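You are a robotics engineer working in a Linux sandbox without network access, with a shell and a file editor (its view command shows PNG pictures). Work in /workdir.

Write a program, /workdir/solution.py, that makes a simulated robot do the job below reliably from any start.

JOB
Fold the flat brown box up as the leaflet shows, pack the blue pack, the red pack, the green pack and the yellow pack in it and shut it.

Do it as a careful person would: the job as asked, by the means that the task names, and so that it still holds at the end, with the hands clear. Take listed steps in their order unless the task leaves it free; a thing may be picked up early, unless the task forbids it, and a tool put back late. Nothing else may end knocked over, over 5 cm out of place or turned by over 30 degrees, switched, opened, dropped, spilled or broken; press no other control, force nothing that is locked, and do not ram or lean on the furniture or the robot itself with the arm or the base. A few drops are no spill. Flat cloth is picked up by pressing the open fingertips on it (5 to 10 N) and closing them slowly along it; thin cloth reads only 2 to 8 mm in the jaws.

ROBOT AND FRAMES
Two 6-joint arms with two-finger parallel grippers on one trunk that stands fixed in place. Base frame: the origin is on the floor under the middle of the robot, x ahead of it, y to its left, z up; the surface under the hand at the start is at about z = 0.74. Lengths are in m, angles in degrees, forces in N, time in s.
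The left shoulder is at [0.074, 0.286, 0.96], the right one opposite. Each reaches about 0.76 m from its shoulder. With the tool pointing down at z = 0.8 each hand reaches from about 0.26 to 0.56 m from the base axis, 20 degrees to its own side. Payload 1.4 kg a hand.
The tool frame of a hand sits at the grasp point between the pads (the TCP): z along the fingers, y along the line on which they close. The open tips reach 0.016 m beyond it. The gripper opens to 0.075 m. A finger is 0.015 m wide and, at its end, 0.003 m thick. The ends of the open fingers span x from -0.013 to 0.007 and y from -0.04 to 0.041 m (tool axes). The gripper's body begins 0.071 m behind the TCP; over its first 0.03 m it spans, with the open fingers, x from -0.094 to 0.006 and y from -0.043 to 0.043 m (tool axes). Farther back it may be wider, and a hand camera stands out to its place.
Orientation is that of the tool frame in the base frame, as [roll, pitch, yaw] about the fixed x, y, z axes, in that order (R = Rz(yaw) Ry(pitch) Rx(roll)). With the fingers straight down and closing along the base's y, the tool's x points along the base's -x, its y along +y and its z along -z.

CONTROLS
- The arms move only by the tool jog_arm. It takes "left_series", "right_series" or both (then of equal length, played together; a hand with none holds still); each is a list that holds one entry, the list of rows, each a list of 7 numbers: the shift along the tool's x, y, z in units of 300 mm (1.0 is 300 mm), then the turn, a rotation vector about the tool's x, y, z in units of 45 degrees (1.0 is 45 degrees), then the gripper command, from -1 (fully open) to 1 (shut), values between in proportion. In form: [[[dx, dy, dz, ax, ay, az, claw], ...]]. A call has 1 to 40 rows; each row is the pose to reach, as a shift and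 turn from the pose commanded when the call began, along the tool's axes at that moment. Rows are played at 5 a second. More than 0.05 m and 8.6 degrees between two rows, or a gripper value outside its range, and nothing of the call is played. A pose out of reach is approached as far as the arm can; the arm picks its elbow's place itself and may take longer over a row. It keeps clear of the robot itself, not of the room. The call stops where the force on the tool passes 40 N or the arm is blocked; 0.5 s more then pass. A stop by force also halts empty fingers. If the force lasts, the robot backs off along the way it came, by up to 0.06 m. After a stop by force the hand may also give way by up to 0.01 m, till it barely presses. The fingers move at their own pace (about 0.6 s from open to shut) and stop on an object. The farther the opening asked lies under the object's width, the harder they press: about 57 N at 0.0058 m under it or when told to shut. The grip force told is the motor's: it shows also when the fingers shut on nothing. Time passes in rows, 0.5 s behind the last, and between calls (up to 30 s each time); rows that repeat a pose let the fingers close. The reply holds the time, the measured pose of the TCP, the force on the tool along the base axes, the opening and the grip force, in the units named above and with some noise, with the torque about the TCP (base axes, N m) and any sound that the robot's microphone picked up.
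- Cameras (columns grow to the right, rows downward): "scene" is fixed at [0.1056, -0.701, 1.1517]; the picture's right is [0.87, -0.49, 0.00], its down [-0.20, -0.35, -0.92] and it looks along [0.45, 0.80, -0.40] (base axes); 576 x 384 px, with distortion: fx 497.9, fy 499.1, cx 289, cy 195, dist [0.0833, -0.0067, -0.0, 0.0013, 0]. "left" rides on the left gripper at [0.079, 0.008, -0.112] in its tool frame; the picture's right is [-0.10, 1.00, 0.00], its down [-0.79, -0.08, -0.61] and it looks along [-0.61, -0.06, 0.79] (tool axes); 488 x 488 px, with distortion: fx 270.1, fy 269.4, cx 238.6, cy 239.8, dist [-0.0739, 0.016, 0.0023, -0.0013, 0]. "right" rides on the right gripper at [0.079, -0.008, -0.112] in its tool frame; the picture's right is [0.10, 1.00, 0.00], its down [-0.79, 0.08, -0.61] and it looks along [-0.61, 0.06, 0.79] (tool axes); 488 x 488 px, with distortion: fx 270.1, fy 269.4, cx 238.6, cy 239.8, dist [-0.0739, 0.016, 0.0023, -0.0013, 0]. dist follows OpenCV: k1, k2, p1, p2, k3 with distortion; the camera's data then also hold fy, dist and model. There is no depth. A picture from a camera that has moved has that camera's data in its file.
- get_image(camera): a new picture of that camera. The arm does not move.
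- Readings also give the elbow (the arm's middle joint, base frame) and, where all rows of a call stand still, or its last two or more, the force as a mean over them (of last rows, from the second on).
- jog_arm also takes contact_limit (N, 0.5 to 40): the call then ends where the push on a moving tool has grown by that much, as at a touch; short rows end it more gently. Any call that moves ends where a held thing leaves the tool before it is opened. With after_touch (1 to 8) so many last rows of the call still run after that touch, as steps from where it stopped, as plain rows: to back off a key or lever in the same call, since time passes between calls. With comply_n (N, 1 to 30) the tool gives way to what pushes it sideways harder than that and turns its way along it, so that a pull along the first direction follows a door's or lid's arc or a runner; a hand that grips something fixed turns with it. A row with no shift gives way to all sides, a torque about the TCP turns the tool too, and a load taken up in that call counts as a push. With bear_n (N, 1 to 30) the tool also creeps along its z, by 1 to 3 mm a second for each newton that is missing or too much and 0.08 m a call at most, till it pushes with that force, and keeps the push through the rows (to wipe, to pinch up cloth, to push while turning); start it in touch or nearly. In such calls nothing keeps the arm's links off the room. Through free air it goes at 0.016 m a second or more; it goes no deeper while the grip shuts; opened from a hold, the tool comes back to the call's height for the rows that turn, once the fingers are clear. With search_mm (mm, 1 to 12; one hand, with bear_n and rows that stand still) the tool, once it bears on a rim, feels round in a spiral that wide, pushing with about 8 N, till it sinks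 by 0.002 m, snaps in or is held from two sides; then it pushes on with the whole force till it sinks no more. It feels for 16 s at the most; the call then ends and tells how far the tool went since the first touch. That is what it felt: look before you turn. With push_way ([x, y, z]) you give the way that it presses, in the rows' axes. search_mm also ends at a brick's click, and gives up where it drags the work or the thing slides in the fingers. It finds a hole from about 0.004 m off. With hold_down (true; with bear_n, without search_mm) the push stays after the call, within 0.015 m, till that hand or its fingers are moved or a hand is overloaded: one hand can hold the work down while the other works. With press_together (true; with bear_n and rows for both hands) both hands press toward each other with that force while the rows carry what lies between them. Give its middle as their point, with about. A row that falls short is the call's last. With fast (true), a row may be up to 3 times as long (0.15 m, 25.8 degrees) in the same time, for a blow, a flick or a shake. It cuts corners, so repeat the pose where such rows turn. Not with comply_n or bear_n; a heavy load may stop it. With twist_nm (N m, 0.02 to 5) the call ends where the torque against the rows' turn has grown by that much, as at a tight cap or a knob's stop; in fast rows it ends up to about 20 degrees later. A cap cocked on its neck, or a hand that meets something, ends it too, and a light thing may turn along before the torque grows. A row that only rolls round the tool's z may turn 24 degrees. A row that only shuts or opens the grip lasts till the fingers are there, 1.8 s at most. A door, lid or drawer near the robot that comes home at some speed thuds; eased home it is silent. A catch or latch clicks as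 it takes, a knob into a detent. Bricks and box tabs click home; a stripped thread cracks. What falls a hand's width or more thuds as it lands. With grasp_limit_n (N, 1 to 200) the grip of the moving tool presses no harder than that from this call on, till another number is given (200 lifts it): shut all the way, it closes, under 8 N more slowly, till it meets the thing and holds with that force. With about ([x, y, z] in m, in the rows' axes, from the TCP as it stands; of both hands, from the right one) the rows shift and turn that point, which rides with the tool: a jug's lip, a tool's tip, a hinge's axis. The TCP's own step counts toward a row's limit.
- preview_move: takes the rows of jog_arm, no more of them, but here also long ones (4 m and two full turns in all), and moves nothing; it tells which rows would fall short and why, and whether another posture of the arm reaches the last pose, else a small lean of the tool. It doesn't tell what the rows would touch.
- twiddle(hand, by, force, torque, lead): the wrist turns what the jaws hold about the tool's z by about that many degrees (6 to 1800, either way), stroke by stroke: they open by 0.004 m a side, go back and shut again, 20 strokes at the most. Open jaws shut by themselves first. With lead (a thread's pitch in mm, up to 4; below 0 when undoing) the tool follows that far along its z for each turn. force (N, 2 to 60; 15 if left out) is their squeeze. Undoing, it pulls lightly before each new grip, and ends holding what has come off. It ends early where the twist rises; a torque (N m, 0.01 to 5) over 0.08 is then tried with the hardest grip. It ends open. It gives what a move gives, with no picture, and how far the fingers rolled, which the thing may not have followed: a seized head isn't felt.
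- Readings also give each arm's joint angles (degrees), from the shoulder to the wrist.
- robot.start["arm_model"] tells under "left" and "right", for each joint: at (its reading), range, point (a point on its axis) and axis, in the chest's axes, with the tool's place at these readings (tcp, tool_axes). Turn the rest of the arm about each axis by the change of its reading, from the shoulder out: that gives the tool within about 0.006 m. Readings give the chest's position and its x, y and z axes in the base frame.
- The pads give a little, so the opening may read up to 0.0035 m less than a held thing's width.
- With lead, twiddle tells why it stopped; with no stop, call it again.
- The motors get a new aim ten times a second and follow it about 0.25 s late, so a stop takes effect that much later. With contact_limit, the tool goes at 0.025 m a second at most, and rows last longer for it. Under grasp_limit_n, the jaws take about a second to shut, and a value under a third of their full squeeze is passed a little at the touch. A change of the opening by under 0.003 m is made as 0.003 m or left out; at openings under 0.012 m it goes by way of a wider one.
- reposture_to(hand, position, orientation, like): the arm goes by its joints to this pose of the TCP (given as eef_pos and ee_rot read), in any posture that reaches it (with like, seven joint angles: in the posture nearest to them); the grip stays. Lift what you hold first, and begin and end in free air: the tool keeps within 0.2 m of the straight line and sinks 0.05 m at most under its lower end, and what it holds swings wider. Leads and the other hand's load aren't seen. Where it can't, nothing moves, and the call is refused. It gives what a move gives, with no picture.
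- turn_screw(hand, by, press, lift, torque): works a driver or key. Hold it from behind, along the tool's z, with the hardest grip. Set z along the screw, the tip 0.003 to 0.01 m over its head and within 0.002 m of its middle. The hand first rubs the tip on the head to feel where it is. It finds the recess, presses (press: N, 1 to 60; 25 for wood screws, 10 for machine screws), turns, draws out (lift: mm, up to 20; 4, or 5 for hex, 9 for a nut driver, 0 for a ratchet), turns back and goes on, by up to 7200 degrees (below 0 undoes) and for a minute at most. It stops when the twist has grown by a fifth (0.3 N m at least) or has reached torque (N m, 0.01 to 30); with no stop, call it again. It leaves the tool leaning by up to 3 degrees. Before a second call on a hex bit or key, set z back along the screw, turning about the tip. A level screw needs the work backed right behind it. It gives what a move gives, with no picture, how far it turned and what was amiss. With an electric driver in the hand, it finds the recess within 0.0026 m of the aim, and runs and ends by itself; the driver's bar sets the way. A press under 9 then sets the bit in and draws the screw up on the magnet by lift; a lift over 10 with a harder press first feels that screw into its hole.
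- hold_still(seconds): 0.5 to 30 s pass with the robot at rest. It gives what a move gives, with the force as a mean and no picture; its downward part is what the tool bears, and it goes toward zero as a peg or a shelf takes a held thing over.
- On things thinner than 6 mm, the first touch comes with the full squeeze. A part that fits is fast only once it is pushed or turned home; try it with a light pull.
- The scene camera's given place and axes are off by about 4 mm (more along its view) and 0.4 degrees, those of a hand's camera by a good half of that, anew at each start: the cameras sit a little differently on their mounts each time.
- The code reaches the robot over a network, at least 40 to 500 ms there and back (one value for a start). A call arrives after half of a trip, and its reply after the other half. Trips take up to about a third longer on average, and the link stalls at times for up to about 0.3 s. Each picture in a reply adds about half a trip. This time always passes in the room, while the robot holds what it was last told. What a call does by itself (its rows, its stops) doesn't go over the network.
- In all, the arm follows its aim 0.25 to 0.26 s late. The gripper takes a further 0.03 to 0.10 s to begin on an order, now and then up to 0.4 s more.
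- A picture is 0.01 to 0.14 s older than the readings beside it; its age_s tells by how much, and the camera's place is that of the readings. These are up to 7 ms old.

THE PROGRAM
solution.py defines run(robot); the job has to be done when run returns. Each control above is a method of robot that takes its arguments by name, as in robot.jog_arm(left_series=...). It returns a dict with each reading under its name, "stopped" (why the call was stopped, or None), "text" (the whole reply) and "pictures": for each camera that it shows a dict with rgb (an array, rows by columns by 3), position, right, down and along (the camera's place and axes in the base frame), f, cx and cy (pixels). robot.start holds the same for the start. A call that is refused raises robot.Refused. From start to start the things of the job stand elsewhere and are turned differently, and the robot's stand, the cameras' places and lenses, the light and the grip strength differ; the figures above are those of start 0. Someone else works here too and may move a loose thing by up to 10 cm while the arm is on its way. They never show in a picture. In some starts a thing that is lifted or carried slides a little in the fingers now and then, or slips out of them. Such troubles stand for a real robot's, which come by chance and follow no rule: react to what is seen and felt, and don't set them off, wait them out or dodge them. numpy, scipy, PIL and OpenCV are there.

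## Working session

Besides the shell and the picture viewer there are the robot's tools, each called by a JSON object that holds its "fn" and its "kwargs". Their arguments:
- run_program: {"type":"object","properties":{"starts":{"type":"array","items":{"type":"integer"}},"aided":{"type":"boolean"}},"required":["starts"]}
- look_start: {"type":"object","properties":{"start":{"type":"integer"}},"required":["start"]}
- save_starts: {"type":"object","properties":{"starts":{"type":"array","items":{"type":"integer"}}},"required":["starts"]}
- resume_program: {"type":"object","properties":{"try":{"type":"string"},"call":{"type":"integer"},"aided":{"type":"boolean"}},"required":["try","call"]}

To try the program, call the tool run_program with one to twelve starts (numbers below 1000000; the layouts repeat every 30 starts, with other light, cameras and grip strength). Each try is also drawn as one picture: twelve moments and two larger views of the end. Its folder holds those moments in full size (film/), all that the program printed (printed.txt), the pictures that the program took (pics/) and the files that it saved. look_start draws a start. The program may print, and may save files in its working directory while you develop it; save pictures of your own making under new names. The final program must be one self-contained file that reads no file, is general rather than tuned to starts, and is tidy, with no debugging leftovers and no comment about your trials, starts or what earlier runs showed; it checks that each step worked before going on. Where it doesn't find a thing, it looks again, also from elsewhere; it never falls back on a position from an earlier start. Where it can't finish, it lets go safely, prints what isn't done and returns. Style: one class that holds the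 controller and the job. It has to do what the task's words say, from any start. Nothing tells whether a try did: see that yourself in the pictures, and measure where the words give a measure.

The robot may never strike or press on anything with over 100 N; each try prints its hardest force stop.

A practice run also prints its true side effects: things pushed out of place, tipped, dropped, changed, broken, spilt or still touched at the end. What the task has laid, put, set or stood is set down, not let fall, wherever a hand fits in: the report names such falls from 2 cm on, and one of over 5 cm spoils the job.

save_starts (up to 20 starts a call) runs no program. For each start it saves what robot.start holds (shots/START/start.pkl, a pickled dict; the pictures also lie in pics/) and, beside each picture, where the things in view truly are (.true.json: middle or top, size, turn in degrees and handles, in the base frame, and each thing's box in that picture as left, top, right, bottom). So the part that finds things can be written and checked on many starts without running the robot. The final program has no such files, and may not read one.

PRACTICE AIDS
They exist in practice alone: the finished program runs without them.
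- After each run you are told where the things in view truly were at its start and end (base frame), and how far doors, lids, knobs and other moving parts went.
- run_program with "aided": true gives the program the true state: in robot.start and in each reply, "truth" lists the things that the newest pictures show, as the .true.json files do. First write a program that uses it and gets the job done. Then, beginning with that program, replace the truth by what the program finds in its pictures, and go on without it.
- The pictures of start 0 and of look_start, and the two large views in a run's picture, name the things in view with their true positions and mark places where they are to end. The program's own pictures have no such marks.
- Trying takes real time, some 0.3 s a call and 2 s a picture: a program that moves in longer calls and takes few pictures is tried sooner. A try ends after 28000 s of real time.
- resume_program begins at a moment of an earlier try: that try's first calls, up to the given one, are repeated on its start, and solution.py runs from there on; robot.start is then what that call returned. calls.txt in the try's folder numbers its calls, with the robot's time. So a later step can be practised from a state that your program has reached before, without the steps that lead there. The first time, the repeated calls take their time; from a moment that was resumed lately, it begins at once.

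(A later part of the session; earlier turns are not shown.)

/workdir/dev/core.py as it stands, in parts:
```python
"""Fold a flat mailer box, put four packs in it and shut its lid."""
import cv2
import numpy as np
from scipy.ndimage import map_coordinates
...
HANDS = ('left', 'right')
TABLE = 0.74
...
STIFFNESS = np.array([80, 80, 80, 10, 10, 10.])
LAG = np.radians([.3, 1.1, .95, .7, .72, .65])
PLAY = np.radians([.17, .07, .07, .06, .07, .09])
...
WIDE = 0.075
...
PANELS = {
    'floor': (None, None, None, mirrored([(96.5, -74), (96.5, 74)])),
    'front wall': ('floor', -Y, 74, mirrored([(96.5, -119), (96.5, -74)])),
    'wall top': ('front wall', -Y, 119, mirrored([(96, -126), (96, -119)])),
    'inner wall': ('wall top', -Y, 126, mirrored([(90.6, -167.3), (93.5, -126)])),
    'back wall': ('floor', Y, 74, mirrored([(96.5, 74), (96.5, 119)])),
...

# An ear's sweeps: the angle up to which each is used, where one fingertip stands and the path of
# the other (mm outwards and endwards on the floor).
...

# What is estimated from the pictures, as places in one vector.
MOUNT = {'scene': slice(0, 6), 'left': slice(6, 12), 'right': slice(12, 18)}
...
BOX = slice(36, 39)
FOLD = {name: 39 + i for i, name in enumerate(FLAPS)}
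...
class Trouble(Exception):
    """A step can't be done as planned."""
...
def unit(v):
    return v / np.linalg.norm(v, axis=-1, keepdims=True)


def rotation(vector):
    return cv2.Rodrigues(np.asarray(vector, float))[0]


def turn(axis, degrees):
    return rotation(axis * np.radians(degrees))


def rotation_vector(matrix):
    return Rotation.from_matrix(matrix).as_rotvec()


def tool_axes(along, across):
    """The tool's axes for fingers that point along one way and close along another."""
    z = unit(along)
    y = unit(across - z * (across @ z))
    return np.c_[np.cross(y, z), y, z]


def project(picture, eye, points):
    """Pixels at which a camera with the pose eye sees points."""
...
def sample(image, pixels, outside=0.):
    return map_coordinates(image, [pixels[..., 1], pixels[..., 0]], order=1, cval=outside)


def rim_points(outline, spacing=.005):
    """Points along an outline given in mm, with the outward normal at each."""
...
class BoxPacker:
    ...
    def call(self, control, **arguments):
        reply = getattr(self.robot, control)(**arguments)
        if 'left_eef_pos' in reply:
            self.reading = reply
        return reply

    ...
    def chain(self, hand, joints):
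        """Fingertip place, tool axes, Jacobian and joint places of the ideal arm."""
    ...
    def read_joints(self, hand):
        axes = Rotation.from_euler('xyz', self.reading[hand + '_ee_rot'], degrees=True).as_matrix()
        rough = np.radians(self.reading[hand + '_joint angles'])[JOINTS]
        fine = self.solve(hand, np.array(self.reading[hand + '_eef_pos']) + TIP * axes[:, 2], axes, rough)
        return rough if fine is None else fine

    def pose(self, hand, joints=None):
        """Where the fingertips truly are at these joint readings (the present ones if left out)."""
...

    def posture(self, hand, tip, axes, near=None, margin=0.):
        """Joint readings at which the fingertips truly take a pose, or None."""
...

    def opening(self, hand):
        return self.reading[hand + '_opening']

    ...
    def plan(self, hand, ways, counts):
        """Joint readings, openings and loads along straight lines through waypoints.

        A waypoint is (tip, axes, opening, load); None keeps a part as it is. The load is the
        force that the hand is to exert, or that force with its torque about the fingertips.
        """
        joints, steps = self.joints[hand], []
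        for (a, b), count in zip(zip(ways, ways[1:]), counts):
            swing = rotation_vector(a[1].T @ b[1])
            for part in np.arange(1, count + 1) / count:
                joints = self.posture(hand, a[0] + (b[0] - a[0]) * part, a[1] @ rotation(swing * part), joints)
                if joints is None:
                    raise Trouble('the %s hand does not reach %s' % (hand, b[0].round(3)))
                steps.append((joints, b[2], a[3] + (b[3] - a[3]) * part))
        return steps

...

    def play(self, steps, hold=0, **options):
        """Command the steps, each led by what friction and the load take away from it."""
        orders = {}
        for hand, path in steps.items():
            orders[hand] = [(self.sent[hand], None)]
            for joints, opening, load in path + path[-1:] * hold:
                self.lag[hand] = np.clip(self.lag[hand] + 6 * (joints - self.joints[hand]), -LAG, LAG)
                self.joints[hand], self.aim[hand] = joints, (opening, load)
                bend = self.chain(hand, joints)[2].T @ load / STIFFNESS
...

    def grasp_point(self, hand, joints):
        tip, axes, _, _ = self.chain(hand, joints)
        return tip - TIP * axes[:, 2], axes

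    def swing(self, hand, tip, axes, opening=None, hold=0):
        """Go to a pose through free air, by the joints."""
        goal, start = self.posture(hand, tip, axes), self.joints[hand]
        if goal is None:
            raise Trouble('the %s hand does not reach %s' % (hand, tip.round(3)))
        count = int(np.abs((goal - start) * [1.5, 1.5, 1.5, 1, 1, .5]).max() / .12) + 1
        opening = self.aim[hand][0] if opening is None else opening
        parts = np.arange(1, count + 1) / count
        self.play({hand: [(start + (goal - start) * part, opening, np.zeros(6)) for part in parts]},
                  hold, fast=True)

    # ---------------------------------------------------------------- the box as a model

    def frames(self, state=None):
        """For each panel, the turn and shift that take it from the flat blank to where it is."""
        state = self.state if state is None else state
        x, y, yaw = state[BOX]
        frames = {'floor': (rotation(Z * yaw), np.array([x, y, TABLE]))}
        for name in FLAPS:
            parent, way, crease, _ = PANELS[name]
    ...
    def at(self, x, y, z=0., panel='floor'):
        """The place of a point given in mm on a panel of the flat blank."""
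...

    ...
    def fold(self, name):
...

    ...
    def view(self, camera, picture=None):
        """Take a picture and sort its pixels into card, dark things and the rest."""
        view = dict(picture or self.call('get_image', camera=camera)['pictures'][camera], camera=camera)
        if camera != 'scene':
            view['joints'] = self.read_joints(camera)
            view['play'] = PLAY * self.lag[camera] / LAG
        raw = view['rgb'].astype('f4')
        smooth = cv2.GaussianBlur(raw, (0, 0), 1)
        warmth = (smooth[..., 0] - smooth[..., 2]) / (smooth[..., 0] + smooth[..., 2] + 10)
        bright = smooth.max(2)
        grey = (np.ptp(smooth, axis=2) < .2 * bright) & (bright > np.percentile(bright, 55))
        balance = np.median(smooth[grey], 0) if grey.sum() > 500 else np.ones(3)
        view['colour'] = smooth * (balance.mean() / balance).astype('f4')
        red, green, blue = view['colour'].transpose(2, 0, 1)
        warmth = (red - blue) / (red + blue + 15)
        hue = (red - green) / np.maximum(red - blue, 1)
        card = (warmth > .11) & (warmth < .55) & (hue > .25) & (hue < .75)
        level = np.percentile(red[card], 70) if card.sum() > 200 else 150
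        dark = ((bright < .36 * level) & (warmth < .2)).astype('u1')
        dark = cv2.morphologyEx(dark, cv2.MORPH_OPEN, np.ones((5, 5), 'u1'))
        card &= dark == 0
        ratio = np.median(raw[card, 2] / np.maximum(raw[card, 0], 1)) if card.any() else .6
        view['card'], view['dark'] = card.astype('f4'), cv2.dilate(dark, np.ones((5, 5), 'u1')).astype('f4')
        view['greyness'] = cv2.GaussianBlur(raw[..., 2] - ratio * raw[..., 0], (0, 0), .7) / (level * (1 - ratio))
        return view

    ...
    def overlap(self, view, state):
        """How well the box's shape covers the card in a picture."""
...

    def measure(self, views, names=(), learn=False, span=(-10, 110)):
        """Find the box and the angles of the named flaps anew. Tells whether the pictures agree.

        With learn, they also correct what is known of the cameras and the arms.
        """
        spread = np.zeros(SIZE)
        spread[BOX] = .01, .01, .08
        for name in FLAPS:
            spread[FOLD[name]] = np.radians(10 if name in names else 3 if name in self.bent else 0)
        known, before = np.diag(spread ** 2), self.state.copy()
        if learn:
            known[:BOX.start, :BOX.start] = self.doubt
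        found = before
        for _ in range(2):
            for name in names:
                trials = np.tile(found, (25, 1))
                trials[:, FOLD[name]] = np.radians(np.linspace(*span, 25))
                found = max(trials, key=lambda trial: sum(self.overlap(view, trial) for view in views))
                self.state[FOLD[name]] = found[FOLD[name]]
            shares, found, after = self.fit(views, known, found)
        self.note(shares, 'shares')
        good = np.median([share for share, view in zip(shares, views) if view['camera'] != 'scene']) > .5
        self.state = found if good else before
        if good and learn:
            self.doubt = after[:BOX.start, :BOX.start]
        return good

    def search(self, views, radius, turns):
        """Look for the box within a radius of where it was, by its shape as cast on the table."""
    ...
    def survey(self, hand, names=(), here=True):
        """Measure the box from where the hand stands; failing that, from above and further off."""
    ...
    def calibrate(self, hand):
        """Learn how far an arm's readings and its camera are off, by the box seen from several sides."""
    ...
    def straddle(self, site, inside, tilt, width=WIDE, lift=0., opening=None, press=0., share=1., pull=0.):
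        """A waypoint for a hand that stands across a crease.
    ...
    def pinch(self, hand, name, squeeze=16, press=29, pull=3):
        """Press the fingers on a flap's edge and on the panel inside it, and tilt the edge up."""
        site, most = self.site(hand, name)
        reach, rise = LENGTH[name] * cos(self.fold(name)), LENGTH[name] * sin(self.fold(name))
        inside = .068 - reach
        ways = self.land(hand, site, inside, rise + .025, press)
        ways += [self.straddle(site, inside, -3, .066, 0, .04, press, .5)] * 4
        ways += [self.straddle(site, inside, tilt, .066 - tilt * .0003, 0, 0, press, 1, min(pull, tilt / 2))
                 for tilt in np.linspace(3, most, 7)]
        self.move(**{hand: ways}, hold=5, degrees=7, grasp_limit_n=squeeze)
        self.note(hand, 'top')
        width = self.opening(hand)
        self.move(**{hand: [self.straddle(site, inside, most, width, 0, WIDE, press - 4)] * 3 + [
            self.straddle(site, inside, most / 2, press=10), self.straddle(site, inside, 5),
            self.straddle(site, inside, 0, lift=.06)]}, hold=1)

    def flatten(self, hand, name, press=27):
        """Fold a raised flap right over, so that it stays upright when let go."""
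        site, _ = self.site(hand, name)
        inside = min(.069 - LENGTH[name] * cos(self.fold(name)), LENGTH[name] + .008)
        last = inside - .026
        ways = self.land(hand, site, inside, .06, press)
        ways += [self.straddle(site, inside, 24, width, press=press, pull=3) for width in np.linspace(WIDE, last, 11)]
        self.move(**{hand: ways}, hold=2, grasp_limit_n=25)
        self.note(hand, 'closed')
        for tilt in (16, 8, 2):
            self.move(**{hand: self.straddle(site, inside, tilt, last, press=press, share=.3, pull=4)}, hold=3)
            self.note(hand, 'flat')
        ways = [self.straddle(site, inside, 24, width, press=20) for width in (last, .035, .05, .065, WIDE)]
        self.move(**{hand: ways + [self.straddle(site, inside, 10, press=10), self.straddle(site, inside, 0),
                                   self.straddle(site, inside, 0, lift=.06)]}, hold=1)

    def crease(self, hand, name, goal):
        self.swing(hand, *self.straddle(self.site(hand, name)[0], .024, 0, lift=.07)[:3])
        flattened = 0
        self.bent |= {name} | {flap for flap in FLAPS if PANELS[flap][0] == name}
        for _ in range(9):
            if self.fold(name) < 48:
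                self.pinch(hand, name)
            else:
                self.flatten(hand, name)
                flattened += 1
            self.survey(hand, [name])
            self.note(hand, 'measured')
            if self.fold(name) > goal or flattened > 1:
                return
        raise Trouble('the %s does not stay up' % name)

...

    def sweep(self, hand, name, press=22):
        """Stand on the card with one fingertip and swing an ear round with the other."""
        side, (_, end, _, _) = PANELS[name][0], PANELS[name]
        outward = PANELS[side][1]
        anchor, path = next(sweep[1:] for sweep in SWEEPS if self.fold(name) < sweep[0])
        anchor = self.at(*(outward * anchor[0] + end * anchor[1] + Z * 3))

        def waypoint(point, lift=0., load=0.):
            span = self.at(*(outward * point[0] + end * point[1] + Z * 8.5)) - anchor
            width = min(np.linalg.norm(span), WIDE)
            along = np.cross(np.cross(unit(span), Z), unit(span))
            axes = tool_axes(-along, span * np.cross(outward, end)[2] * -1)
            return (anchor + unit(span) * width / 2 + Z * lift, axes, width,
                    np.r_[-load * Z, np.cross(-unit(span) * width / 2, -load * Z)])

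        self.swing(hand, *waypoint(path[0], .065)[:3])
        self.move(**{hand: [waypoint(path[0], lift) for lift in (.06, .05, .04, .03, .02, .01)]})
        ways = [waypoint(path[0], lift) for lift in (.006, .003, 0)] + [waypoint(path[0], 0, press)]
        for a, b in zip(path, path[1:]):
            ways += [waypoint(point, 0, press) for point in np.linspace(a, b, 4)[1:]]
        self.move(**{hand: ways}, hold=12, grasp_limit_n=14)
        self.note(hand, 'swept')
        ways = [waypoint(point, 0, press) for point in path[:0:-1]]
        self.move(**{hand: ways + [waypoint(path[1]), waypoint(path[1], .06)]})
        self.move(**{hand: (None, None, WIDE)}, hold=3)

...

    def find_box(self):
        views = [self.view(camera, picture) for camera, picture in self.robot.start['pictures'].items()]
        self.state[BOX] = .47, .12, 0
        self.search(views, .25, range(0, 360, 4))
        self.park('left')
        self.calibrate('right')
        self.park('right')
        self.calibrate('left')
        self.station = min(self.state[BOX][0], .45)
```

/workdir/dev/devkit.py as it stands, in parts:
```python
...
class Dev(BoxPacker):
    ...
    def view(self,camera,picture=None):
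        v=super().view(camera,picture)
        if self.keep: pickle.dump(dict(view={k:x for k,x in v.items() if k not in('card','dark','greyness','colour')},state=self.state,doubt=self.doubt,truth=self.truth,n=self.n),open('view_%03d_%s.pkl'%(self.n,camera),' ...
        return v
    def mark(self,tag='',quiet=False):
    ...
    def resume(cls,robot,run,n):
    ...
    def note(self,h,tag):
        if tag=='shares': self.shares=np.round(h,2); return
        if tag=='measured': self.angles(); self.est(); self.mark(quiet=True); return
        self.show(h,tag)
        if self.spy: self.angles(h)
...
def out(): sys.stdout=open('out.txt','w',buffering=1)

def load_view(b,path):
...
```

View /workdir/v/a.png

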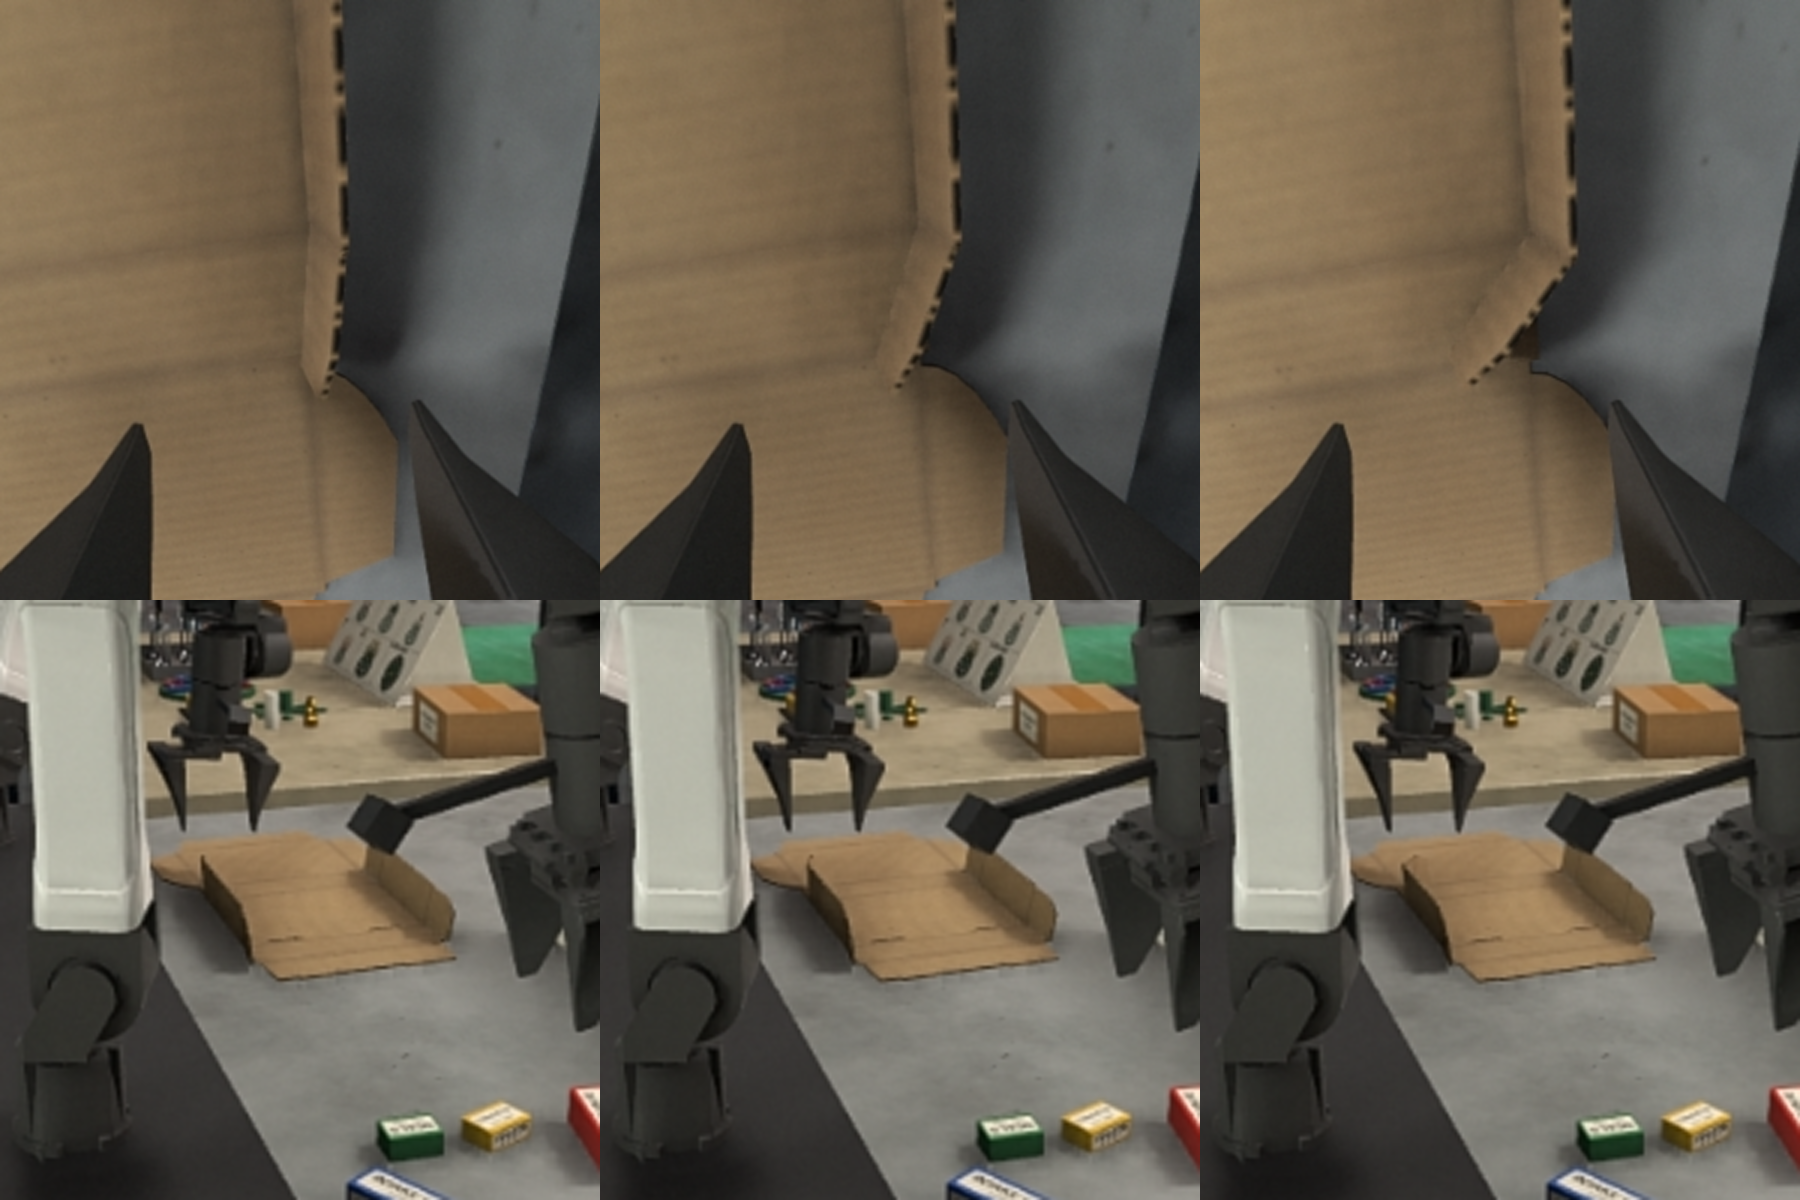

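```bash
cd /workdir/dev; python3 - <<'E'
s=open('core.py').read()
s=s.replace('''    def measure(self, views, names=(), learn=False, span=(-10, 110)):''','''    def flutes(self, view, state, name):
        """How plainly the dashes of the card's flutes show where a flap's upward cut edges would be."""
        spin, move = self.frames(state)[name]
        eye = self.eye(view, state)
        points, normals = rim_points(PANELS[name][3], .001)
        points, normals = points @ spin.T + move, normals @ spin.T
        pixels = project(view, eye, points)
        level = np.log(sample(view['bright'], pixels, np.nan) + 10)
        change = np.abs(level - np.roll(level, 2))
        facing = (normals[:, 2] > .3) & ((unit(eye[0] - points) * normals).sum(1) > .15)
        return np.minimum(np.nan_to_num(change[facing]), .25).sum() / max(facing.sum(), 30)

    def measure(self, views, names=(), learn=False, span=(-10, 110)):''')
s=s.replace('''        view['card'], view['dark'] = card''','''        view['bright'] = cv2.GaussianBlur(raw.mean(2), (0, 0), .7)
        view['card'], view['dark'] = card''')
open('core.py','w').write(s)
s=open('devkit.py').read()
s=s.replace("('card','dark','greyness','colour')","('card','dark','greyness','colour','bright')")
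open('devkit.py','w').write(s)
E
cat > an8.py <<'E'
from devkit import *
b=Dev.resume(None,'037_start14',151); b.keep=False
for n,tr in ((110,7),(118,14),(126,23),(134,38),(142,39),(150,42)):
    v,d=load_view(b,'/workdir/runs/037_start14/view_%03d_left.pkl'%n)
    b.state=Dev.resume(None,'037_start14',n+1).state
    A=np.arange(-12,112,3); sc=[]
    for a in A:
        st=b.state.copy(); st[FOLD['left back ear']]=np.radians(a); sc.append(b.flutes(v,st,'left back ear'))
    print(tr,A[np.argmax(sc)],' '.join('%2.0f'%(x*100) for x in sc))
E
python3 an8.py
```

```text
7 6  5  7  8  9 12 13 13  3  3  3  2  2  2  3  2  2  2  2  2  2  2  2  2  2  2  2  2  2  2  2  2  2  2  2  2  2  1  2  2  2  2  2
14 12  5  6  5  5  6  7 10 13 17  6  3  3  2  2  2  2  2  2  2  2  2  2  2  2  2  2  2  2  2  2  2  2  2  2  2  2  2  2  2  2  2  2
23 21  4  6  6  6  6  6  6  6  9 11 13 16  4  2  2  2  2  2  2  2  2  2  2  2  2  2  2  2  2  2  2  2  2  2  1  2  2  2  2  2  2  2
38 36  5  6  6  6  5  6  6  6  6  7  7  7  8  9 11 12 17  6  3  2  2  2  2  2  2  2  2  2  2  2  2  2  2  2  2  2  2  2  2  2  2  2
39 36  6  7  7  6  7  7  7  7  7  8  7  6  7  9 10 12 15  9  2  1  2  2  1  2  2  2  2  2  2  2  2  2  2  2  2  2  2  2  2  2  2  2
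42 39  6  6  7  6  6  6  6  6  6  7  7  7  7  8  9 10 12 17  7  3  2  2  2  2  2  2  2  2  3  2  2  2  2  2  2  2  2  2  2  2  2  2
```

```bash
cd /workdir/dev; cp core.py core_037.py; python3 - <<'E'
s=open('core.py').read()
a=s.index("# An ear's sweeps"); b=s.index("# What is estimated")
s=s[:a]+'''# An ear's two sweeps: where one fingertip stands and the path of the other (mm outwards and
# endwards on the floor).
SWEEPS = (((41, 108), ((115, 114), (97, 116), (82, 114), (69, 105), (60, 90))),
          ((26, 60), ((80, 110), (66, 99), (58, 82), (59, 66), (65, 53), (75, 43))))

'''+s[b:]
s=s.replace('''np.radians(10 if name in names else 3 if name in self.bent else 0)''','''np.radians(10 if name in names and 'ear' not in name else 3 if name in self.bent else 0)''')
s=s.replace('''                trials = np.tile(found, (25, 1))
                trials[:, FOLD[name]] = np.radians(np.linspace(*span, 25))
                found = max(trials, key=lambda trial: sum(self.overlap(view, trial) for view in views))
''','''                angles = np.radians(np.arange(*span, 2.5 if 'ear' in name else 5))
                trials = np.tile(found, (len(angles), 1))
                trials[:, FOLD[name]] = angles
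                found = max(trials, key=lambda trial: sum(
                    self.flutes(view, trial, name) if 'ear' in name else self.overlap(view, trial)
                    for view in views))
''').replace("span=(-10, 110)","span=(-10, 115)")
a=s.index("        for tilt in (16, 8, 2):"); b=s.index("        ways = [self.straddle(site, inside, 24, width, press=20)")
s=s[:a]+'''        for tilt in (16,) if 'side' in name else (16, 8, 2):
            self.move(**{hand: self.straddle(site, inside, tilt, last, press=press, share=.3, pull=4)},
                      hold=12 if 'side' in name else 3)
            self.note(hand, 'flat')
'''+s[b:]
a=s.index("    def sweep(self"); b=s.index("    def find_box")
s=s[:a]+'''    def sweep(self, hand, name, anchor, path, press=22, lean=14):
        """Stand on the card with one fingertip and swing an ear round with the other."""
        end, outward = PANELS[name][1], PANELS[PANELS[name][0]][1]
        sense = -np.cross(outward, end)[2]
        stand = self.at(*(outward * anchor[0] + end * anchor[1] + Z * 4.2))

        def waypoint(point, lift=0., load=0.):
            span = self.at(*(outward * point[0] + end * point[1] + Z * 4.2)) - stand
            width, across = min(np.linalg.norm(span), WIDE), unit(unit(span) + Z * .055)
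            axes = turn(across * sense, lean) @ tool_axes(np.cross(across, np.cross(across, Z)), across * sense)
            return (stand + across * width / 2 + Z * lift, axes, width,
                    np.r_[-load * Z, np.cross(-across * width / 2, -load * Z)])

        self.swing(hand, *waypoint(path[0], .065)[:3])
        self.move(**{hand: [waypoint(path[0], lift) for lift in (.06, .05, .04, .03, .02, .01)]})
        ways = [waypoint(path[0], lift) for lift in (.006, .003, 0)] + [waypoint(path[0], 0, press)]
        for a, b in zip(path, path[1:]):
            ways += [waypoint(point, 0, press) for point in np.linspace(a, b, 4)[1:]]
        self.move(**{hand: ways}, hold=10, grasp_limit_n=14)
        self.note(hand, 'swept')
        ways = [waypoint(point, 0, press) for point in path[:0:-1]]
        self.move(**{hand: ways + [waypoint(path[1]), waypoint(path[1], .06), (None, None, WIDE)]}, hold=2)

    def fold_ear(self, hand, name, goal=72):
        for _ in range(5):
            self.sweep(hand, name, *SWEEPS[int(self.fold(name) > 32)])
            self.survey(hand, [name])
            self.note(hand, 'measured')
            if self.fold(name) > goal:
                return
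        raise Trouble('the %s does not stay folded in' % name)

    # ---------------------------------------------------------------- moving the box on the table

    def stance(self, hand, places, along, across, leans=(0, 10, 20, 30)):
        """Tool axes near the wanted ones with which a hand reaches all the places."""
        away = unit((places[0] - self.arm[hand]['points'][0]) * [1, 1, 0])
        for lean in leans:
            for way in across:
                axes = tool_axes(turn(np.cross(away, Z), lean) @ along, way)
                if all(self.posture(hand, place, axes, margin=.1) is not None for place in places):
                    return axes
        raise Trouble('the %s hand does not reach %s' % (hand, places[0].round(3)))

    def rise(self, hand, height=.08):
        tip = self.pose(hand, self.joints[hand])[0]
        self.move(**{hand: [(tip, None, None, np.zeros(3)), (tip + Z * height,)]})

    def slide(self, hand, shift, angle):
        """Take the box by its near side and slide it over the table, turning it about its middle."""
        centre, outward = self.at(0, 0), PANELS[self.near + ' side'][1]
        spin = turn(Z, angle)
        for lean, flip in [(lean, flip) for lean in (0, 12, -12, 24, -24) for flip in (1, -1)]:
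            grip = self.at(*(outward * 97.5 + Z * 20))
            axes = turn(self.way(X), lean) @ tool_axes(-Z, flip * self.way(X))
            end = centre + shift + spin @ (grip - centre)
            ways = [(grip + Z * .05, axes), (grip, axes), (end - Y * shift[1] / 2, spin @ axes), (end, spin @ axes)]
            if all(self.posture(hand, *way, margin=.15) is not None for way in ways):
                break
        self.swing(hand, *ways[0], .06)
        self.move(**{hand: ways[1]}, step=.012)
        self.move(**{hand: (None, None, 0)}, grasp_limit_n=30)
        self.note(hand, 'gripped')
        self.move(**{hand: ways[2:]}, step=.015, degrees=4, hold=1)
        self.note(hand, 'slid')
        self.move(**{hand: [(None, None, .06), (None,), (end + Z * .07, None, WIDE)]})
        self.state[BOX] += shift[0], shift[1], np.radians(angle)

    def bring(self, y, slack=.02):
        """Slide the box square to the robot, to its place for the work that comes next."""
        for _ in range(4):
            shift = np.array([self.station, y, TABLE]) - self.at(0, 0)
            angle = (90 - np.degrees(self.state[BOX][2])) % 180 - 90
            if abs(shift[0]) < .014 and abs(shift[1]) < slack and abs(angle) < 5:
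                return
            self.slide('left', shift, angle)
            self.survey('left')
            self.note('left', 'measured')
        raise Trouble('the box does not slide into place')

'''+s[b:]
s=s.replace("""        self.station = min(self.state[BOX][0], .45)""","""        self.station = min(self.state[BOX][0], .45)
        self.near, self.far = HANDS if self.way(X)[0] > 0 else HANDS[::-1]""")
open('core.py','w').write(s)
E
cat > an9.py <<'E'
from devkit import *
b=Dev.resume(None,'037_start14',103); b.keep=False
# print the sweep orientation and reach
for x in (.38,.45):
  for name,y in (('left back ear',.34),('right back ear',.34),('left front ear',.26),('right front ear',.26)):
    b.state[BOX]=x,y,0
    log=[]
    def mv(left=None,**k):
        for w in (left if isinstance(left,list) else [left]):
            if w[0] is not None: log.append(w)
    b.move=mv; b.swing=lambda *a,**k:None; b.note=lambda *a:None
    for sw in SWEEPS:
        log.clear(); b.sweep('left',name,*sw)
        lim=b.arm['left']['range']; m=[]
        for w in log:
            j=b.posture('left',w[0],w[1]); m.append(-1 if j is None else np.degrees(np.minimum(j-lim[:,0],lim[:,1]-j).min()))
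        print(x,name,'cam',log[0][1][:,0].round(2),'z',log[0][1][:,2].round(2),'margin',np.round(min(m)),sum(np.array(m)<0),len(m))
E
python3 an9.py
```

```text
0.38 left back ear cam [-0.07 -0.97  0.24] z [-0.07 -0.24 -0.97] margin 25.0 0 28
0.38 left back ear cam [-0.65 -0.72  0.24] z [-0.2  -0.14 -0.97] margin 26.0 0 32
0.38 right back ear cam [ 0.07 -0.97  0.24] z [ 0.07 -0.24 -0.97] margin 21.0 0 28
0.38 right back ear cam [ 0.65 -0.72  0.24] z [ 0.2  -0.14 -0.97] margin 10.0 0 32
0.38 left front ear cam [-0.07  0.97  0.24] z [-0.07  0.24 -0.97] margin 31.0 0 28
0.38 left front ear cam [-0.65  0.72  0.24] z [-0.2   0.14 -0.97] margin 27.0 0 32
0.38 right front ear cam [0.07 0.97 0.24] z [ 0.07  0.24 -0.97] margin 22.0 0 28
0.38 right front ear cam [0.65 0.72 0.24] z [ 0.2   0.14 -0.97] margin 17.0 0 32
0.45 left back ear cam [-0.07 -0.97  0.24] z [-0.07 -0.24 -0.97] margin 17.0 0 28
0.45 left back ear cam [-0.65 -0.72  0.24] z [-0.2  -0.14 -0.97] margin 16.0 0 32
0.45 right back ear cam [ 0.07 -0.97  0.24] z [ 0.07 -0.24 -0.97] margin -1 3 28
0.45 right back ear cam [ 0.65 -0.72  0.24] z [ 0.2  -0.14 -0.97] margin 5.0 0 32
0.45 left front ear cam [-0.07  0.97  0.24] z [-0.07  0.24 -0.97] margin 24.0 0 28
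0.45 left front ear cam [-0.65  0.72  0.24] z [-0.2   0.14 -0.97] margin 16.0 0 32
0.45 right front ear cam [0.07 0.97 0.24] z [ 0.07  0.24 -0.97] margin -1 3 28
0.45 right front ear cam [0.65 0.72 0.24] z [ 0.2   0.14 -0.97] margin 12.0 0 32
```

```bash
cd /workdir/dev; python3 - <<'E'
s=open('core.py').read()
s=s.replace('''the path of the other (mm outwards and
# endwards on the floor).''','''the path of the other (mm outwards and
# endwards on the floor, and the degrees by which the hand leans back so that its tip leads).''')
s=s.replace("((115, 114), (97, 116), (82, 114), (69, 105), (60, 90))","((115, 115, 2), (97, 116, 8), (82, 114, 14), (69, 105, 14), (60, 90, 14))")
s=s.replace("((80, 110), (66, 99), (58, 82), (59, 66), (65, 53), (75, 43))","((80, 110, 8), (66, 99, 12), (58, 82, 14), (59, 66, 14), (65, 53, 14), (75, 43, 14))")
s=s.replace("path, press=22, lean=14):","path, press=22):").replace("turn(across * sense, lean)","turn(across * sense, point[2])")
s=s.replace("min(self.state[BOX][0], .45)","min(self.state[BOX][0], .44)")
open('core.py','w').write(s)
E
sed -i 's/(.38,.45)/(.38,.44,.455)/' an9.py; python3 an9.py | cut -c1-22,65-200
cat > ../solution.py <<'E'
import sys; sys.path.insert(0,'/workdir/dev')
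from devkit import *
def run(robot):
    out(); b=Dev(robot); b.find_box(); b.note('left','measured')
    print('== near'); b.crease('left',b.near+' side',74); print(b.last_site)
    b.bring(.34); b.calibrate('left'); b.note('left','measured')
    print('== far'); b.crease('left',b.far+' side',74)
    b.bring(.34); b.mark('sides')
    for name in ('left back ear','right back ear'):
        print('==',name); b.fold_ear('left',name)
    b.bring(.26)
    for name in ('left front ear','right front ear'):
        print('==',name); b.fold_ear('left',name)
    b.mark('ears')
E
cat > ../o <<'E'
#!/bin/bash
for d in /workdir/runs/${1:-$(ls /workdir/runs | tail -1 | cut -c1-3)}*; do echo "#### $d"; cat $d/out.txt; tail -8 $d/printed.txt; done
E
```

```text
0.38 left back ear cam margin 25.0 0 28
0.38 left back ear cam margin 29.0 0 32
0.38 right back ear ca] margin 21.0 0 28
0.38 right back ear ca] margin 9.0 0 32
0.38 left front ear ca] margin 32.0 0 28
0.38 left front ear ca] margin 29.0 0 32
0.38 right front ear cmargin 22.0 0 28
0.38 right front ear cmargin 16.0 0 32
0.44 left back ear cam margin 18.0 0 28
0.44 left back ear cam margin 20.0 0 32
0.44 right back ear ca] margin -1 2 28
0.44 right back ear ca] margin 5.0 0 32
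0.44 left front ear ca] margin 25.0 0 28
0.44 left front ear ca] margin 20.0 0 32
0.44 right front ear cmargin -1 2 28
0.44 right front ear cmargin 12.0 0 32
0.455 left back ear ca] margin 16.0 0 28
0.455 left back ear ca] margin 17.0 0 32
0.455 right back ear c ] margin -1 3 28
0.455 right back ear c9] margin 4.0 0 32
0.455 left front ear c ] margin 23.0 0 28
0.455 left front ear c9] margin 18.0 0 32
0.455 right front ear  margin -1 3 28
0.455 right front ear  margin 11.0 0 32
```

{"fn": "run_program", "kwargs": {"starts": [14,25], "aided": true}}

```text
start 14: the program crashed; ended at 43 s after 23 calls; force stops 0; side effects: none; picture: runs/038_start14/film.png
truly, at the start (base frame, m): flat brown box middle [0.405, 0.094, 0.741], turned -2.0 degrees; blue pack middle [0.277, -0.298, 0.755], turned -61.0 degrees; flat brown box inside top [0.405, 0.095, 0.743], turned -2.0 degrees; red pack middle [0.456, -0.223, 0.754], turned 81.0 degrees; green pack middle [0.317, -0.181, 0.75], turned 179.0 degrees; yellow pack middle [0.385, -0.183, 0.749], turned 22.0 degrees; flat brown box left side middle [0.285, 0.097, 0.741], turned to 0.0 degrees (shut 90.0, open 0.0); flat brown box left front ear middle [0.282, -0.002, 0.741], turned to -0.0 degrees (shut 90.0, open 0.0); flat brown box left back ear middle [0.289, 0.194, 0.741], turned to 0.0 degrees (shut 90.0, open 0.0); flat brown box front wall middle [0.402, -0.003, 0.741], turned to -0.0 degrees (shut 90.0, open 0.0); flat brown box wall top middle [0.401, -0.029, 0.741], turned to -0.0 degrees (shut 90.0, open 0.0); flat brown box inner wall middle [0.4, -0.054, 0.741], turned to 0.0 degrees (shut 90.0, open 0.0); flat brown box back wall middle [0.408, 0.19, 0.741], turned to -0.0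 degrees (shut 90.0, open 0.0); flat brown box left lid wing middle [0.302, 0.288, 0.741], turned to 0.0 degrees (shut 90.0, open 0.0); flat brown box right side middle [0.524, 0.09, 0.741], turned to 0.0 degrees (shut 90.0, open 0.0); flat brown box right front ear middle [0.52, -0.009, 0.741], turned to -0.0 degrees (shut 90.0, open 0.0)
truly, at the end (base frame, m): flat brown box middle [0.409, 0.094, 0.742], turned -1.0 degrees; blue pack middle [0.277, -0.298, 0.755], turned -61.0 degrees; flat brown box inside top [0.409, 0.095, 0.743], turned -1.0 degrees; red pack middle [0.456, -0.223, 0.754], turned 81.0 degrees; green pack middle [0.317, -0.181, 0.75], turned 179.0 degrees; yellow pack middle [0.385, -0.183, 0.749], turned 22.0 degrees; flat brown box left side middle [0.293, 0.097, 0.752], turned to 26.5 degrees (shut 90.0, open 0.0); flat brown box left back ear middle [0.295, 0.193, 0.752], turned to 0.1 degrees (shut 90.0, open 0.0); flat brown box left front ear middle [0.29, -0.003, 0.752], turned to 0.0 degrees (shut 90.0, open 0.0); flat brown box back wall middle [0.412, 0.19, 0.742], turned to 0.1 degrees (shut 90.0, open 0.0); flat brown box front wall middle [0.407, -0.003, 0.742], turned to 0.1 degrees (shut 90.0, open 0.0); flat brown box wall top middle [0.406, -0.029, 0.742], turned to -0.0 degrees (shut 90.0, open 0.0); flat brown box inner wall middle [0.406, -0.054, 0.742], turned to -0.0 degrees (shut 90.0, open 0.0); flat brown box left lid wing middle [0.305, 0.287, 0.742], turned to 0.0 degrees (shut 90.0, open 0.0); flat brown box lid middle [0.414, 0.282, 0.742], turned to -0.1 degrees (shut 90.0, open 0.0); flat brown box right side middle [0.528, 0.091, 0.742], turned to 0.0 degrees (shut 90.0, open 0.0)
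truly, parts that move: flat brown box left side turns from 90 (shut) to 0 (open) degrees: 0 at the start, 0 to 26.5 on the way, 26.5 at the end; flat brown box left front ear turns from 90 (shut) to 0 (open) degrees: -0 at the start, -0 to -0 on the way, 0 at the end; flat brown box left back ear turns from 90 (shut) to 0 (open) degrees: 0 at the start, 0 to 0.1 on the way, 0.1 at the end; flat brown box front wall turns from 90 (shut) to 0 (open) degrees: -0 at the start, -0 to 0.1 on the way, 0.1 at the end; flat brown box wall top turns from 90 (shut) to 0 (open) degrees: -0 at the start, -0 to -0 on the way, -0 at the end; flat brown box inner wall turns from 90 (shut) to 0 (open) degrees: 0 at the start, 0 to 0 on the way, -0 at the end; flat brown box back wall turns from 90 (shut) to 0 (open) degrees: -0 at the start, -0 to 0.1 on the way, 0.1 at the end; flat brown box left lid wing turns from 90 (shut) to 0 (open) degrees: 0 at the start, 0 to 0 on the way, 0 at the end
Traceback (most recent call last):
  File "solution.py", line 5, in run
    print('== near'); b.crease('left',b.near+' side',74); print(b.last_site)
                      ~~~~~~~~^^^^^^^^^^^^^^^^^^^^^^^^^^
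  File "/workdir/dev/core.py", line 719, in crease
    self.pinch(hand, name)
    ~~~~~~~~~~^^^^^^^^^^^^
  File "/workdir/dev/core.py", line 689, in pinch
    self.move(**{hand: ways}, hold=5, degrees=7, grasp_limit_n=squeeze)
    ~~~~~~~~~^^^^^^^^^^^^^^^^^^^^^^^^^^^^^^^^^^^^^^^^^^^^^^^^^^^^^^^^^^
  File "/workdir/dev/core.py", line 262, in move
    return self.play({hand: self.plan(hand, way, counts) for hand, way in ways.items()}, hold, **options)
           ~~~~~~~~~^^^^^^^^^^^^^^^^^^^^^^^^^^^^^^^^^^^^^^^^^^^^^^^^^^^^^^^^^^^^^^^^^^^^^^^^^^^^^^^^^^^^^
  File "/workdir/dev/core.py", line 302, in play
    raise Trouble('a move was cut short: %s' % (reply['stopped'] or 'out of reach'))
core.Trouble: a move was cut short: stopped in row 28 (left hand): the held thing left the tool; the commanded pose is now the measured one

start 25: the program crashed; ended at 44 s after 25 calls; force stops 1, the hardest at 58 N; side effects: kit box is still touched; picture: runs/038_start25/film.png
truly, at the start (base frame, m): flat brown box middle [0.472, 0.164, 0.741], turned -21.0 degrees; blue pack middle [0.363, -0.058, 0.755], turned -115.0 degrees; flat brown box inside top [0.472, 0.166, 0.743], turned -21.0 degrees; red pack middle [0.357, -0.221, 0.754], turned -84.0 degrees; green pack middle [0.446, -0.237, 0.75], turned -105.0 degrees; yellow pack middle [0.589, -0.141, 0.749], turned 142.0 degrees; flat brown box left front ear middle [0.325, 0.115, 0.741], turned to -0.0 degrees (shut 90.0, open 0.0); flat brown box left side middle [0.36, 0.207, 0.741], turned to 0.0 degrees (shut 90.0, open 0.0); flat brown box front wall middle [0.437, 0.074, 0.741], turned to -0.0 degrees (shut 90.0, open 0.0); flat brown box wall top middle [0.427, 0.05, 0.741], turned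 to -0.0 degrees (shut 90.0, open 0.0); flat brown box inner wall middle [0.418, 0.026, 0.741], turned to 0.0 degrees (shut 90.0, open 0.0); flat brown box left back ear middle [0.395, 0.297, 0.741], turned to 0.0 degrees (shut 90.0, open 0.0); flat brown box back wall middle [0.507, 0.255, 0.741], turned to -0.0 degrees (shut 90.0, open 0.0); flat brown box right front ear middle [0.547, 0.029, 0.741], turned to -0.0 degrees (shut 90.0, open 0.0); flat brown box right side middle [0.583, 0.121, 0.741], turned to 0.0 degrees (shut 90.0, open 0.0); flat brown box left lid wing middle [0.439, 0.382, 0.741], turned to 0.0 degrees (shut 90.0, open 0.0)
truly, at the end (base frame, m): flat brown box middle [0.47, 0.165, 0.741], turned -21.0 degrees; blue pack middle [0.363, -0.058, 0.755], turned -115.0 degrees; flat brown box inside top [0.471, 0.167, 0.743], turned -21.0 degrees; red pack middle [0.357, -0.221, 0.754], turned -84.0 degrees; green pack middle [0.446, -0.237, 0.75], turned -105.0 degrees; yellow pack middle [0.589, -0.141, 0.749], turned 142.0 degrees; flat brown box left side middle [0.361, 0.207, 0.752], turned to 26.4 degrees (shut 90.0, open 0.0); flat brown box left back ear middle [0.396, 0.297, 0.751], turned to 0.0 degrees (shut 90.0, open 0.0); flat brown box back wall middle [0.505, 0.256, 0.742], turned to 0.0 degrees (shut 90.0, open 0.0); flat brown box left front ear middle [0.326, 0.115, 0.751], turned to 0.0 degrees (shut 90.0, open 0.0); flat brown box left lid wing middle [0.437, 0.383, 0.742], turned to 0.0 degrees (shut 90.0, open 0.0); flat brown box front wall middle [0.435, 0.075, 0.742], turned to 0.0 degrees (shut 90.0, open 0.0); flat brown box lid middle [0.538, 0.341, 0.742], turned to -0.0 degrees (shut 90.0, open 0.0); flat brown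 box wall top middle [0.426, 0.051, 0.742], turned to 0.0 degrees (shut 90.0, open 0.0); flat brown box inner wall middle [0.417, 0.027, 0.742], turned to -0.0 degrees (shut 90.0, open 0.0); flat brown box right side middle [0.581, 0.122, 0.742], turned to 0.0 degrees (shut 90.0, open 0.0)
truly, parts that move: flat brown box left front ear turns from 90 (shut) to 0 (open) degrees: -0 at the start, -0 to -0 on the way, 0 at the end; flat brown box left side turns from 90 (shut) to 0 (open) degrees: 0 at the start, 0 to 52.1 on the way, 26.4 at the end; flat brown box front wall turns from 90 (shut) to 0 (open) degrees: -0 at the start, -0 to -0 on the way, 0 at the end; flat brown box wall top turns from 90 (shut) to 0 (open) degrees: -0 at the start, -0 to -0 on the way, 0 at the end; flat brown box inner wall turns from 90 (shut) to 0 (open) degrees: 0 at the start, 0 to 0 on the way, -0 at the end; flat brown box left back ear turns from 90 (shut) to 0 (open) degrees: 0 at the start, 0 to 0 on the way, 0 at the end; flat brown box back wall turns from 90 (shut) to 0 (open) degrees: -0 at the start, -0 to -0 on the way, 0 at the end; flat brown box right front ear turns from 90 (shut) to 0 (open) degrees: -0 at the start, -0 to -0 on the way, -0 at the end
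Traceback (most recent call last):
  File "solution.py", line 5, in run
    print('== near'); b.crease('left',b.near+' side',74); print(b.last_site)
                      ~~~~~~~~^^^^^^^^^^^^^^^^^^^^^^^^^^
  File "/workdir/dev/core.py", line 719, in crease
    self.pinch(hand, name)
    ~~~~~~~~~~^^^^^^^^^^^^
  File "/workdir/dev/core.py", line 692, in pinch
    self.move(**{hand: [self.straddle(site, inside, most, width, 0, WIDE, press - 4)] * 3 + [
    ~~~~~~~~~^^^^^^^^^^^^^^^^^^^^^^^^^^^^^^^^^^^^^^^^^^^^^^^^^^^^^^^^^^^^^^^^^^^^^^^^^^^^^^^^
  File "/workdir/dev/core.py", line 262, in move
    return self.play({hand: self.plan(hand, way, counts) for hand, way in ways.items()}, hold, **options)
           ~~~~~~~~~^^^^^^^^^^^^^^^^^^^^^^^^^^^^^^^^^^^^^^^^^^^^^^^^^^^^^^^^^^^^^^^^^^^^^^^^^^^^^^^^^^^^^
  File "/workdir/dev/core.py", line 302, in play
    raise Trouble('a move was cut short: %s' % (reply['stopped'] or 'out of reach'))
core.Trouble: a move was cut short: stopped in row 3 (left hand): the force on the tool passed its limit at 58 N (the readings are from after the stop); the commanded pose is now the measured one
```

```bash
cd /workdir/dev; python3 - <<'E'
s=open('core.py').read()
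a=s.index("    def opening(self"); 
s=s[:a]+'''    def reach(self, hand, tip, axes, near=None):
        """Joint readings for a pose; at the end of its reach the hand leans out a little."""
        away = unit((tip - self.arm[hand]['points'][0]) * [1, 1, 0])
        for lean in range(13):
            joints = self.posture(hand, tip, turn(np.cross(away, Z), lean) @ axes, near, .03 if lean < 12 else -.1)
            if joints is not None:
                return joints
        raise Trouble('the %s hand does not reach %s' % (hand, tip.round(3)))

'''+s[a:]
s=s.replace('''                joints = self.posture(hand, a[0] + (b[0] - a[0]) * part, a[1] @ rotation(swing * part), joints)
                if joints is None:
                    raise Trouble('the %s hand does not reach %s' % (hand, b[0].round(3)))
''','''                joints = self.reach(hand, a[0] + (b[0] - a[0]) * part, a[1] @ rotation(swing * part), joints)
''')
s=s.replace('''        goal, start = self.posture(hand, tip, axes), self.joints[hand]
        if goal is None:
            raise Trouble('the %s hand does not reach %s' % (hand, tip.round(3)))
''','''        goal, start = self.reach(hand, tip, axes), self.joints[hand]
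''')
a=s.index("    def play(self"); b=s.index("    def grasp_point")
s=s[:a]+'''    def play(self, steps, hold=0, carrying=False, **options):
        """Command the steps, each led by what friction and the load take away from it."""
        orders = [{} for _ in range(len(next(iter(steps.values()))) + hold)]
        for hand, path in steps.items():
            limits = self.arm[hand]['range']
            for order, (joints, opening, load) in zip(orders, path + path[-1:] * hold):
                self.lag[hand] = np.clip(self.lag[hand] + 6 * (joints - self.joints[hand]), -LAG, LAG)
                self.joints[hand], self.aim[hand] = joints, (opening, load)
                lead = self.lag[hand] * (1 + PLAY / LAG) + self.chain(hand, joints)[2].T @ load / STIFFNESS
                order[hand] = np.clip(joints + lead, limits[:, 0] + .01, limits[:, 1] - .01), opening
        while orders:
            done, reply = self.send(orders, options)
            orders = orders[done:]
            if reply['stopped'] or 'out of reach' in reply['text']:
                for hand in steps:
                    self.sent[hand] = self.read_joints(hand)
                if carrying or 'left the tool' not in (reply['stopped'] or ''):
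                    for hand in steps:
                        self.joints[hand], self.lag[hand] = self.sent[hand], np.zeros(6)
                        self.aim[hand] = self.aim[hand][0], np.zeros(6)
                    raise Trouble('a move was cut short: %s' % (reply['stopped'] or 'out of reach'))
        for hand in steps:
            if not self.aim[hand][1].any():
                read = self.read_joints(hand)
                self.lag[hand] = np.clip(self.sent[hand] - read, -LAG, LAG)
                self.joints[hand] = read - PLAY * self.lag[hand] / LAG

    def send(self, orders, options):
        """Send as many of the orders as one call takes. Tells how many were played, with the reply."""
        origin = {hand: self.grasp_point(hand, self.sent[hand]) for hand in orders[0]}
        rows, ends = {hand: [] for hand in origin}, [0]
        for order in orders:
            size = 1e-6
            for hand, (joints, _) in order.items():
                a, b = self.grasp_point(hand, self.sent[hand]), self.grasp_point(hand, joints)
                size = max(size, np.linalg.norm(b[0] - a[0]) / .045,
                           np.linalg.norm(rotation_vector(a[1].T @ b[1])) / .138)
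            parts = int(np.ceil(size / (2.5 if options.get('fast') else 1)))
            if ends[-1] + parts > 40:
                break
            ends.append(ends[-1] + parts)
            for hand, (joints, opening) in order.items():
                start, axes = origin[hand]
                for between in np.linspace(self.sent[hand], joints, parts + 1)[1:]:
                    place, tool = self.grasp_point(hand, between)
                    rows[hand].append(np.r_[(place - start) @ axes / .3, rotation_vector(axes.T @ tool) / (np.pi / 4),
                                            np.clip(1 - 2 * opening / WIDE, -1, 1)].tolist())
                self.sent[hand] = joints
        reply = self.call('jog_arm', **{hand + '_series': [rows[hand]] for hand in rows}, **options)
        row = re.search(r'in row (\\d+)', reply['stopped'] or '')
        return max(1, np.searchsorted(ends, int(row[1])) - 1) if row else len(ends) - 1, reply

'''+s[b:]
s=s.replace('import cv2\n','import re\n\nimport cv2\n',1)
s=s.replace('''        width = self.opening(hand)
        self.move(**{hand: [self.straddle(site, inside, most, width, 0, WIDE, press - 4)] * 3 + [
            self.straddle(site, inside, most / 2, press=10), self.straddle(site, inside, 5),
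            self.straddle(site, inside, 0, lift=.06)]}, hold=1)
''','''        ways = [self.straddle(site, inside, most, width, press=18)
                for width in np.linspace(self.opening(hand), WIDE, 5)[1:]]
        self.move(**{hand: ways + [self.straddle(site, inside, most / 2, press=10), self.straddle(site, inside, 5),
                                   self.straddle(site, inside, 0, lift=.06)]}, hold=1)
''')
s=s.replace('''            if self.fold(name) < 48:
                self.pinch(hand, name)
            else:
                self.flatten(hand, name)
                flattened += 1
''','''            if self.fold(name) < 48:
                self.attempt(self.pinch, hand, name)
            else:
                flattened += self.attempt(self.flatten, hand, name)
''')
s=s.replace("            self.sweep(hand, name, *SWEEPS","            self.attempt(self.sweep, hand, name, *SWEEPS")
s=s.replace("            self.slide('left', shift, angle)","            self.attempt(self.slide, 'left', shift, angle)")
a=s.index("    def rise(self"); b=s.index("    def slide(self")
s=s[:a]+s[b:]
a=s.index("    # ---------------------------------------------------------------- the box as a model")
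s=s[:a]+'''    def withdraw(self, hand):
        """Let go of whatever the hand holds or presses on, and lift it clear."""
        tip = self.pose(hand, self.joints[hand])[0]
        if tip[2] < TABLE + .07:
            loose = min(self.opening(hand) + .015, WIDE)
            self.move(**{hand: [(tip + Z * .006, None, loose, np.zeros(3)), (None,), (None,),
                                (tip * [1, 1, 0] + Z * (TABLE + .08),), (None, None, WIDE)]}, hold=2)

    def attempt(self, action, hand, *arguments):
        """Do an action; where it is cut short, get the hand clear. Tells whether it ran to its end."""
        try:
            action(hand, *arguments)
            return True
        except Trouble as trouble:
            self.note(trouble, 'trouble')
            self.withdraw(hand)
            return False

'''+s[a:]
s=s.replace("min(self.state[BOX][0], .44)","min(self.state[BOX][0], .43)")
open('core.py','w').write(s)
s=open('devkit.py').read()
s=s.replace("        if tag=='measured'","        if tag=='trouble': print('  TROUBLE',self.n,h); return\n        if tag=='measured'")
open('devkit.py','w').write(s)
E
```

```text
(no output)
```

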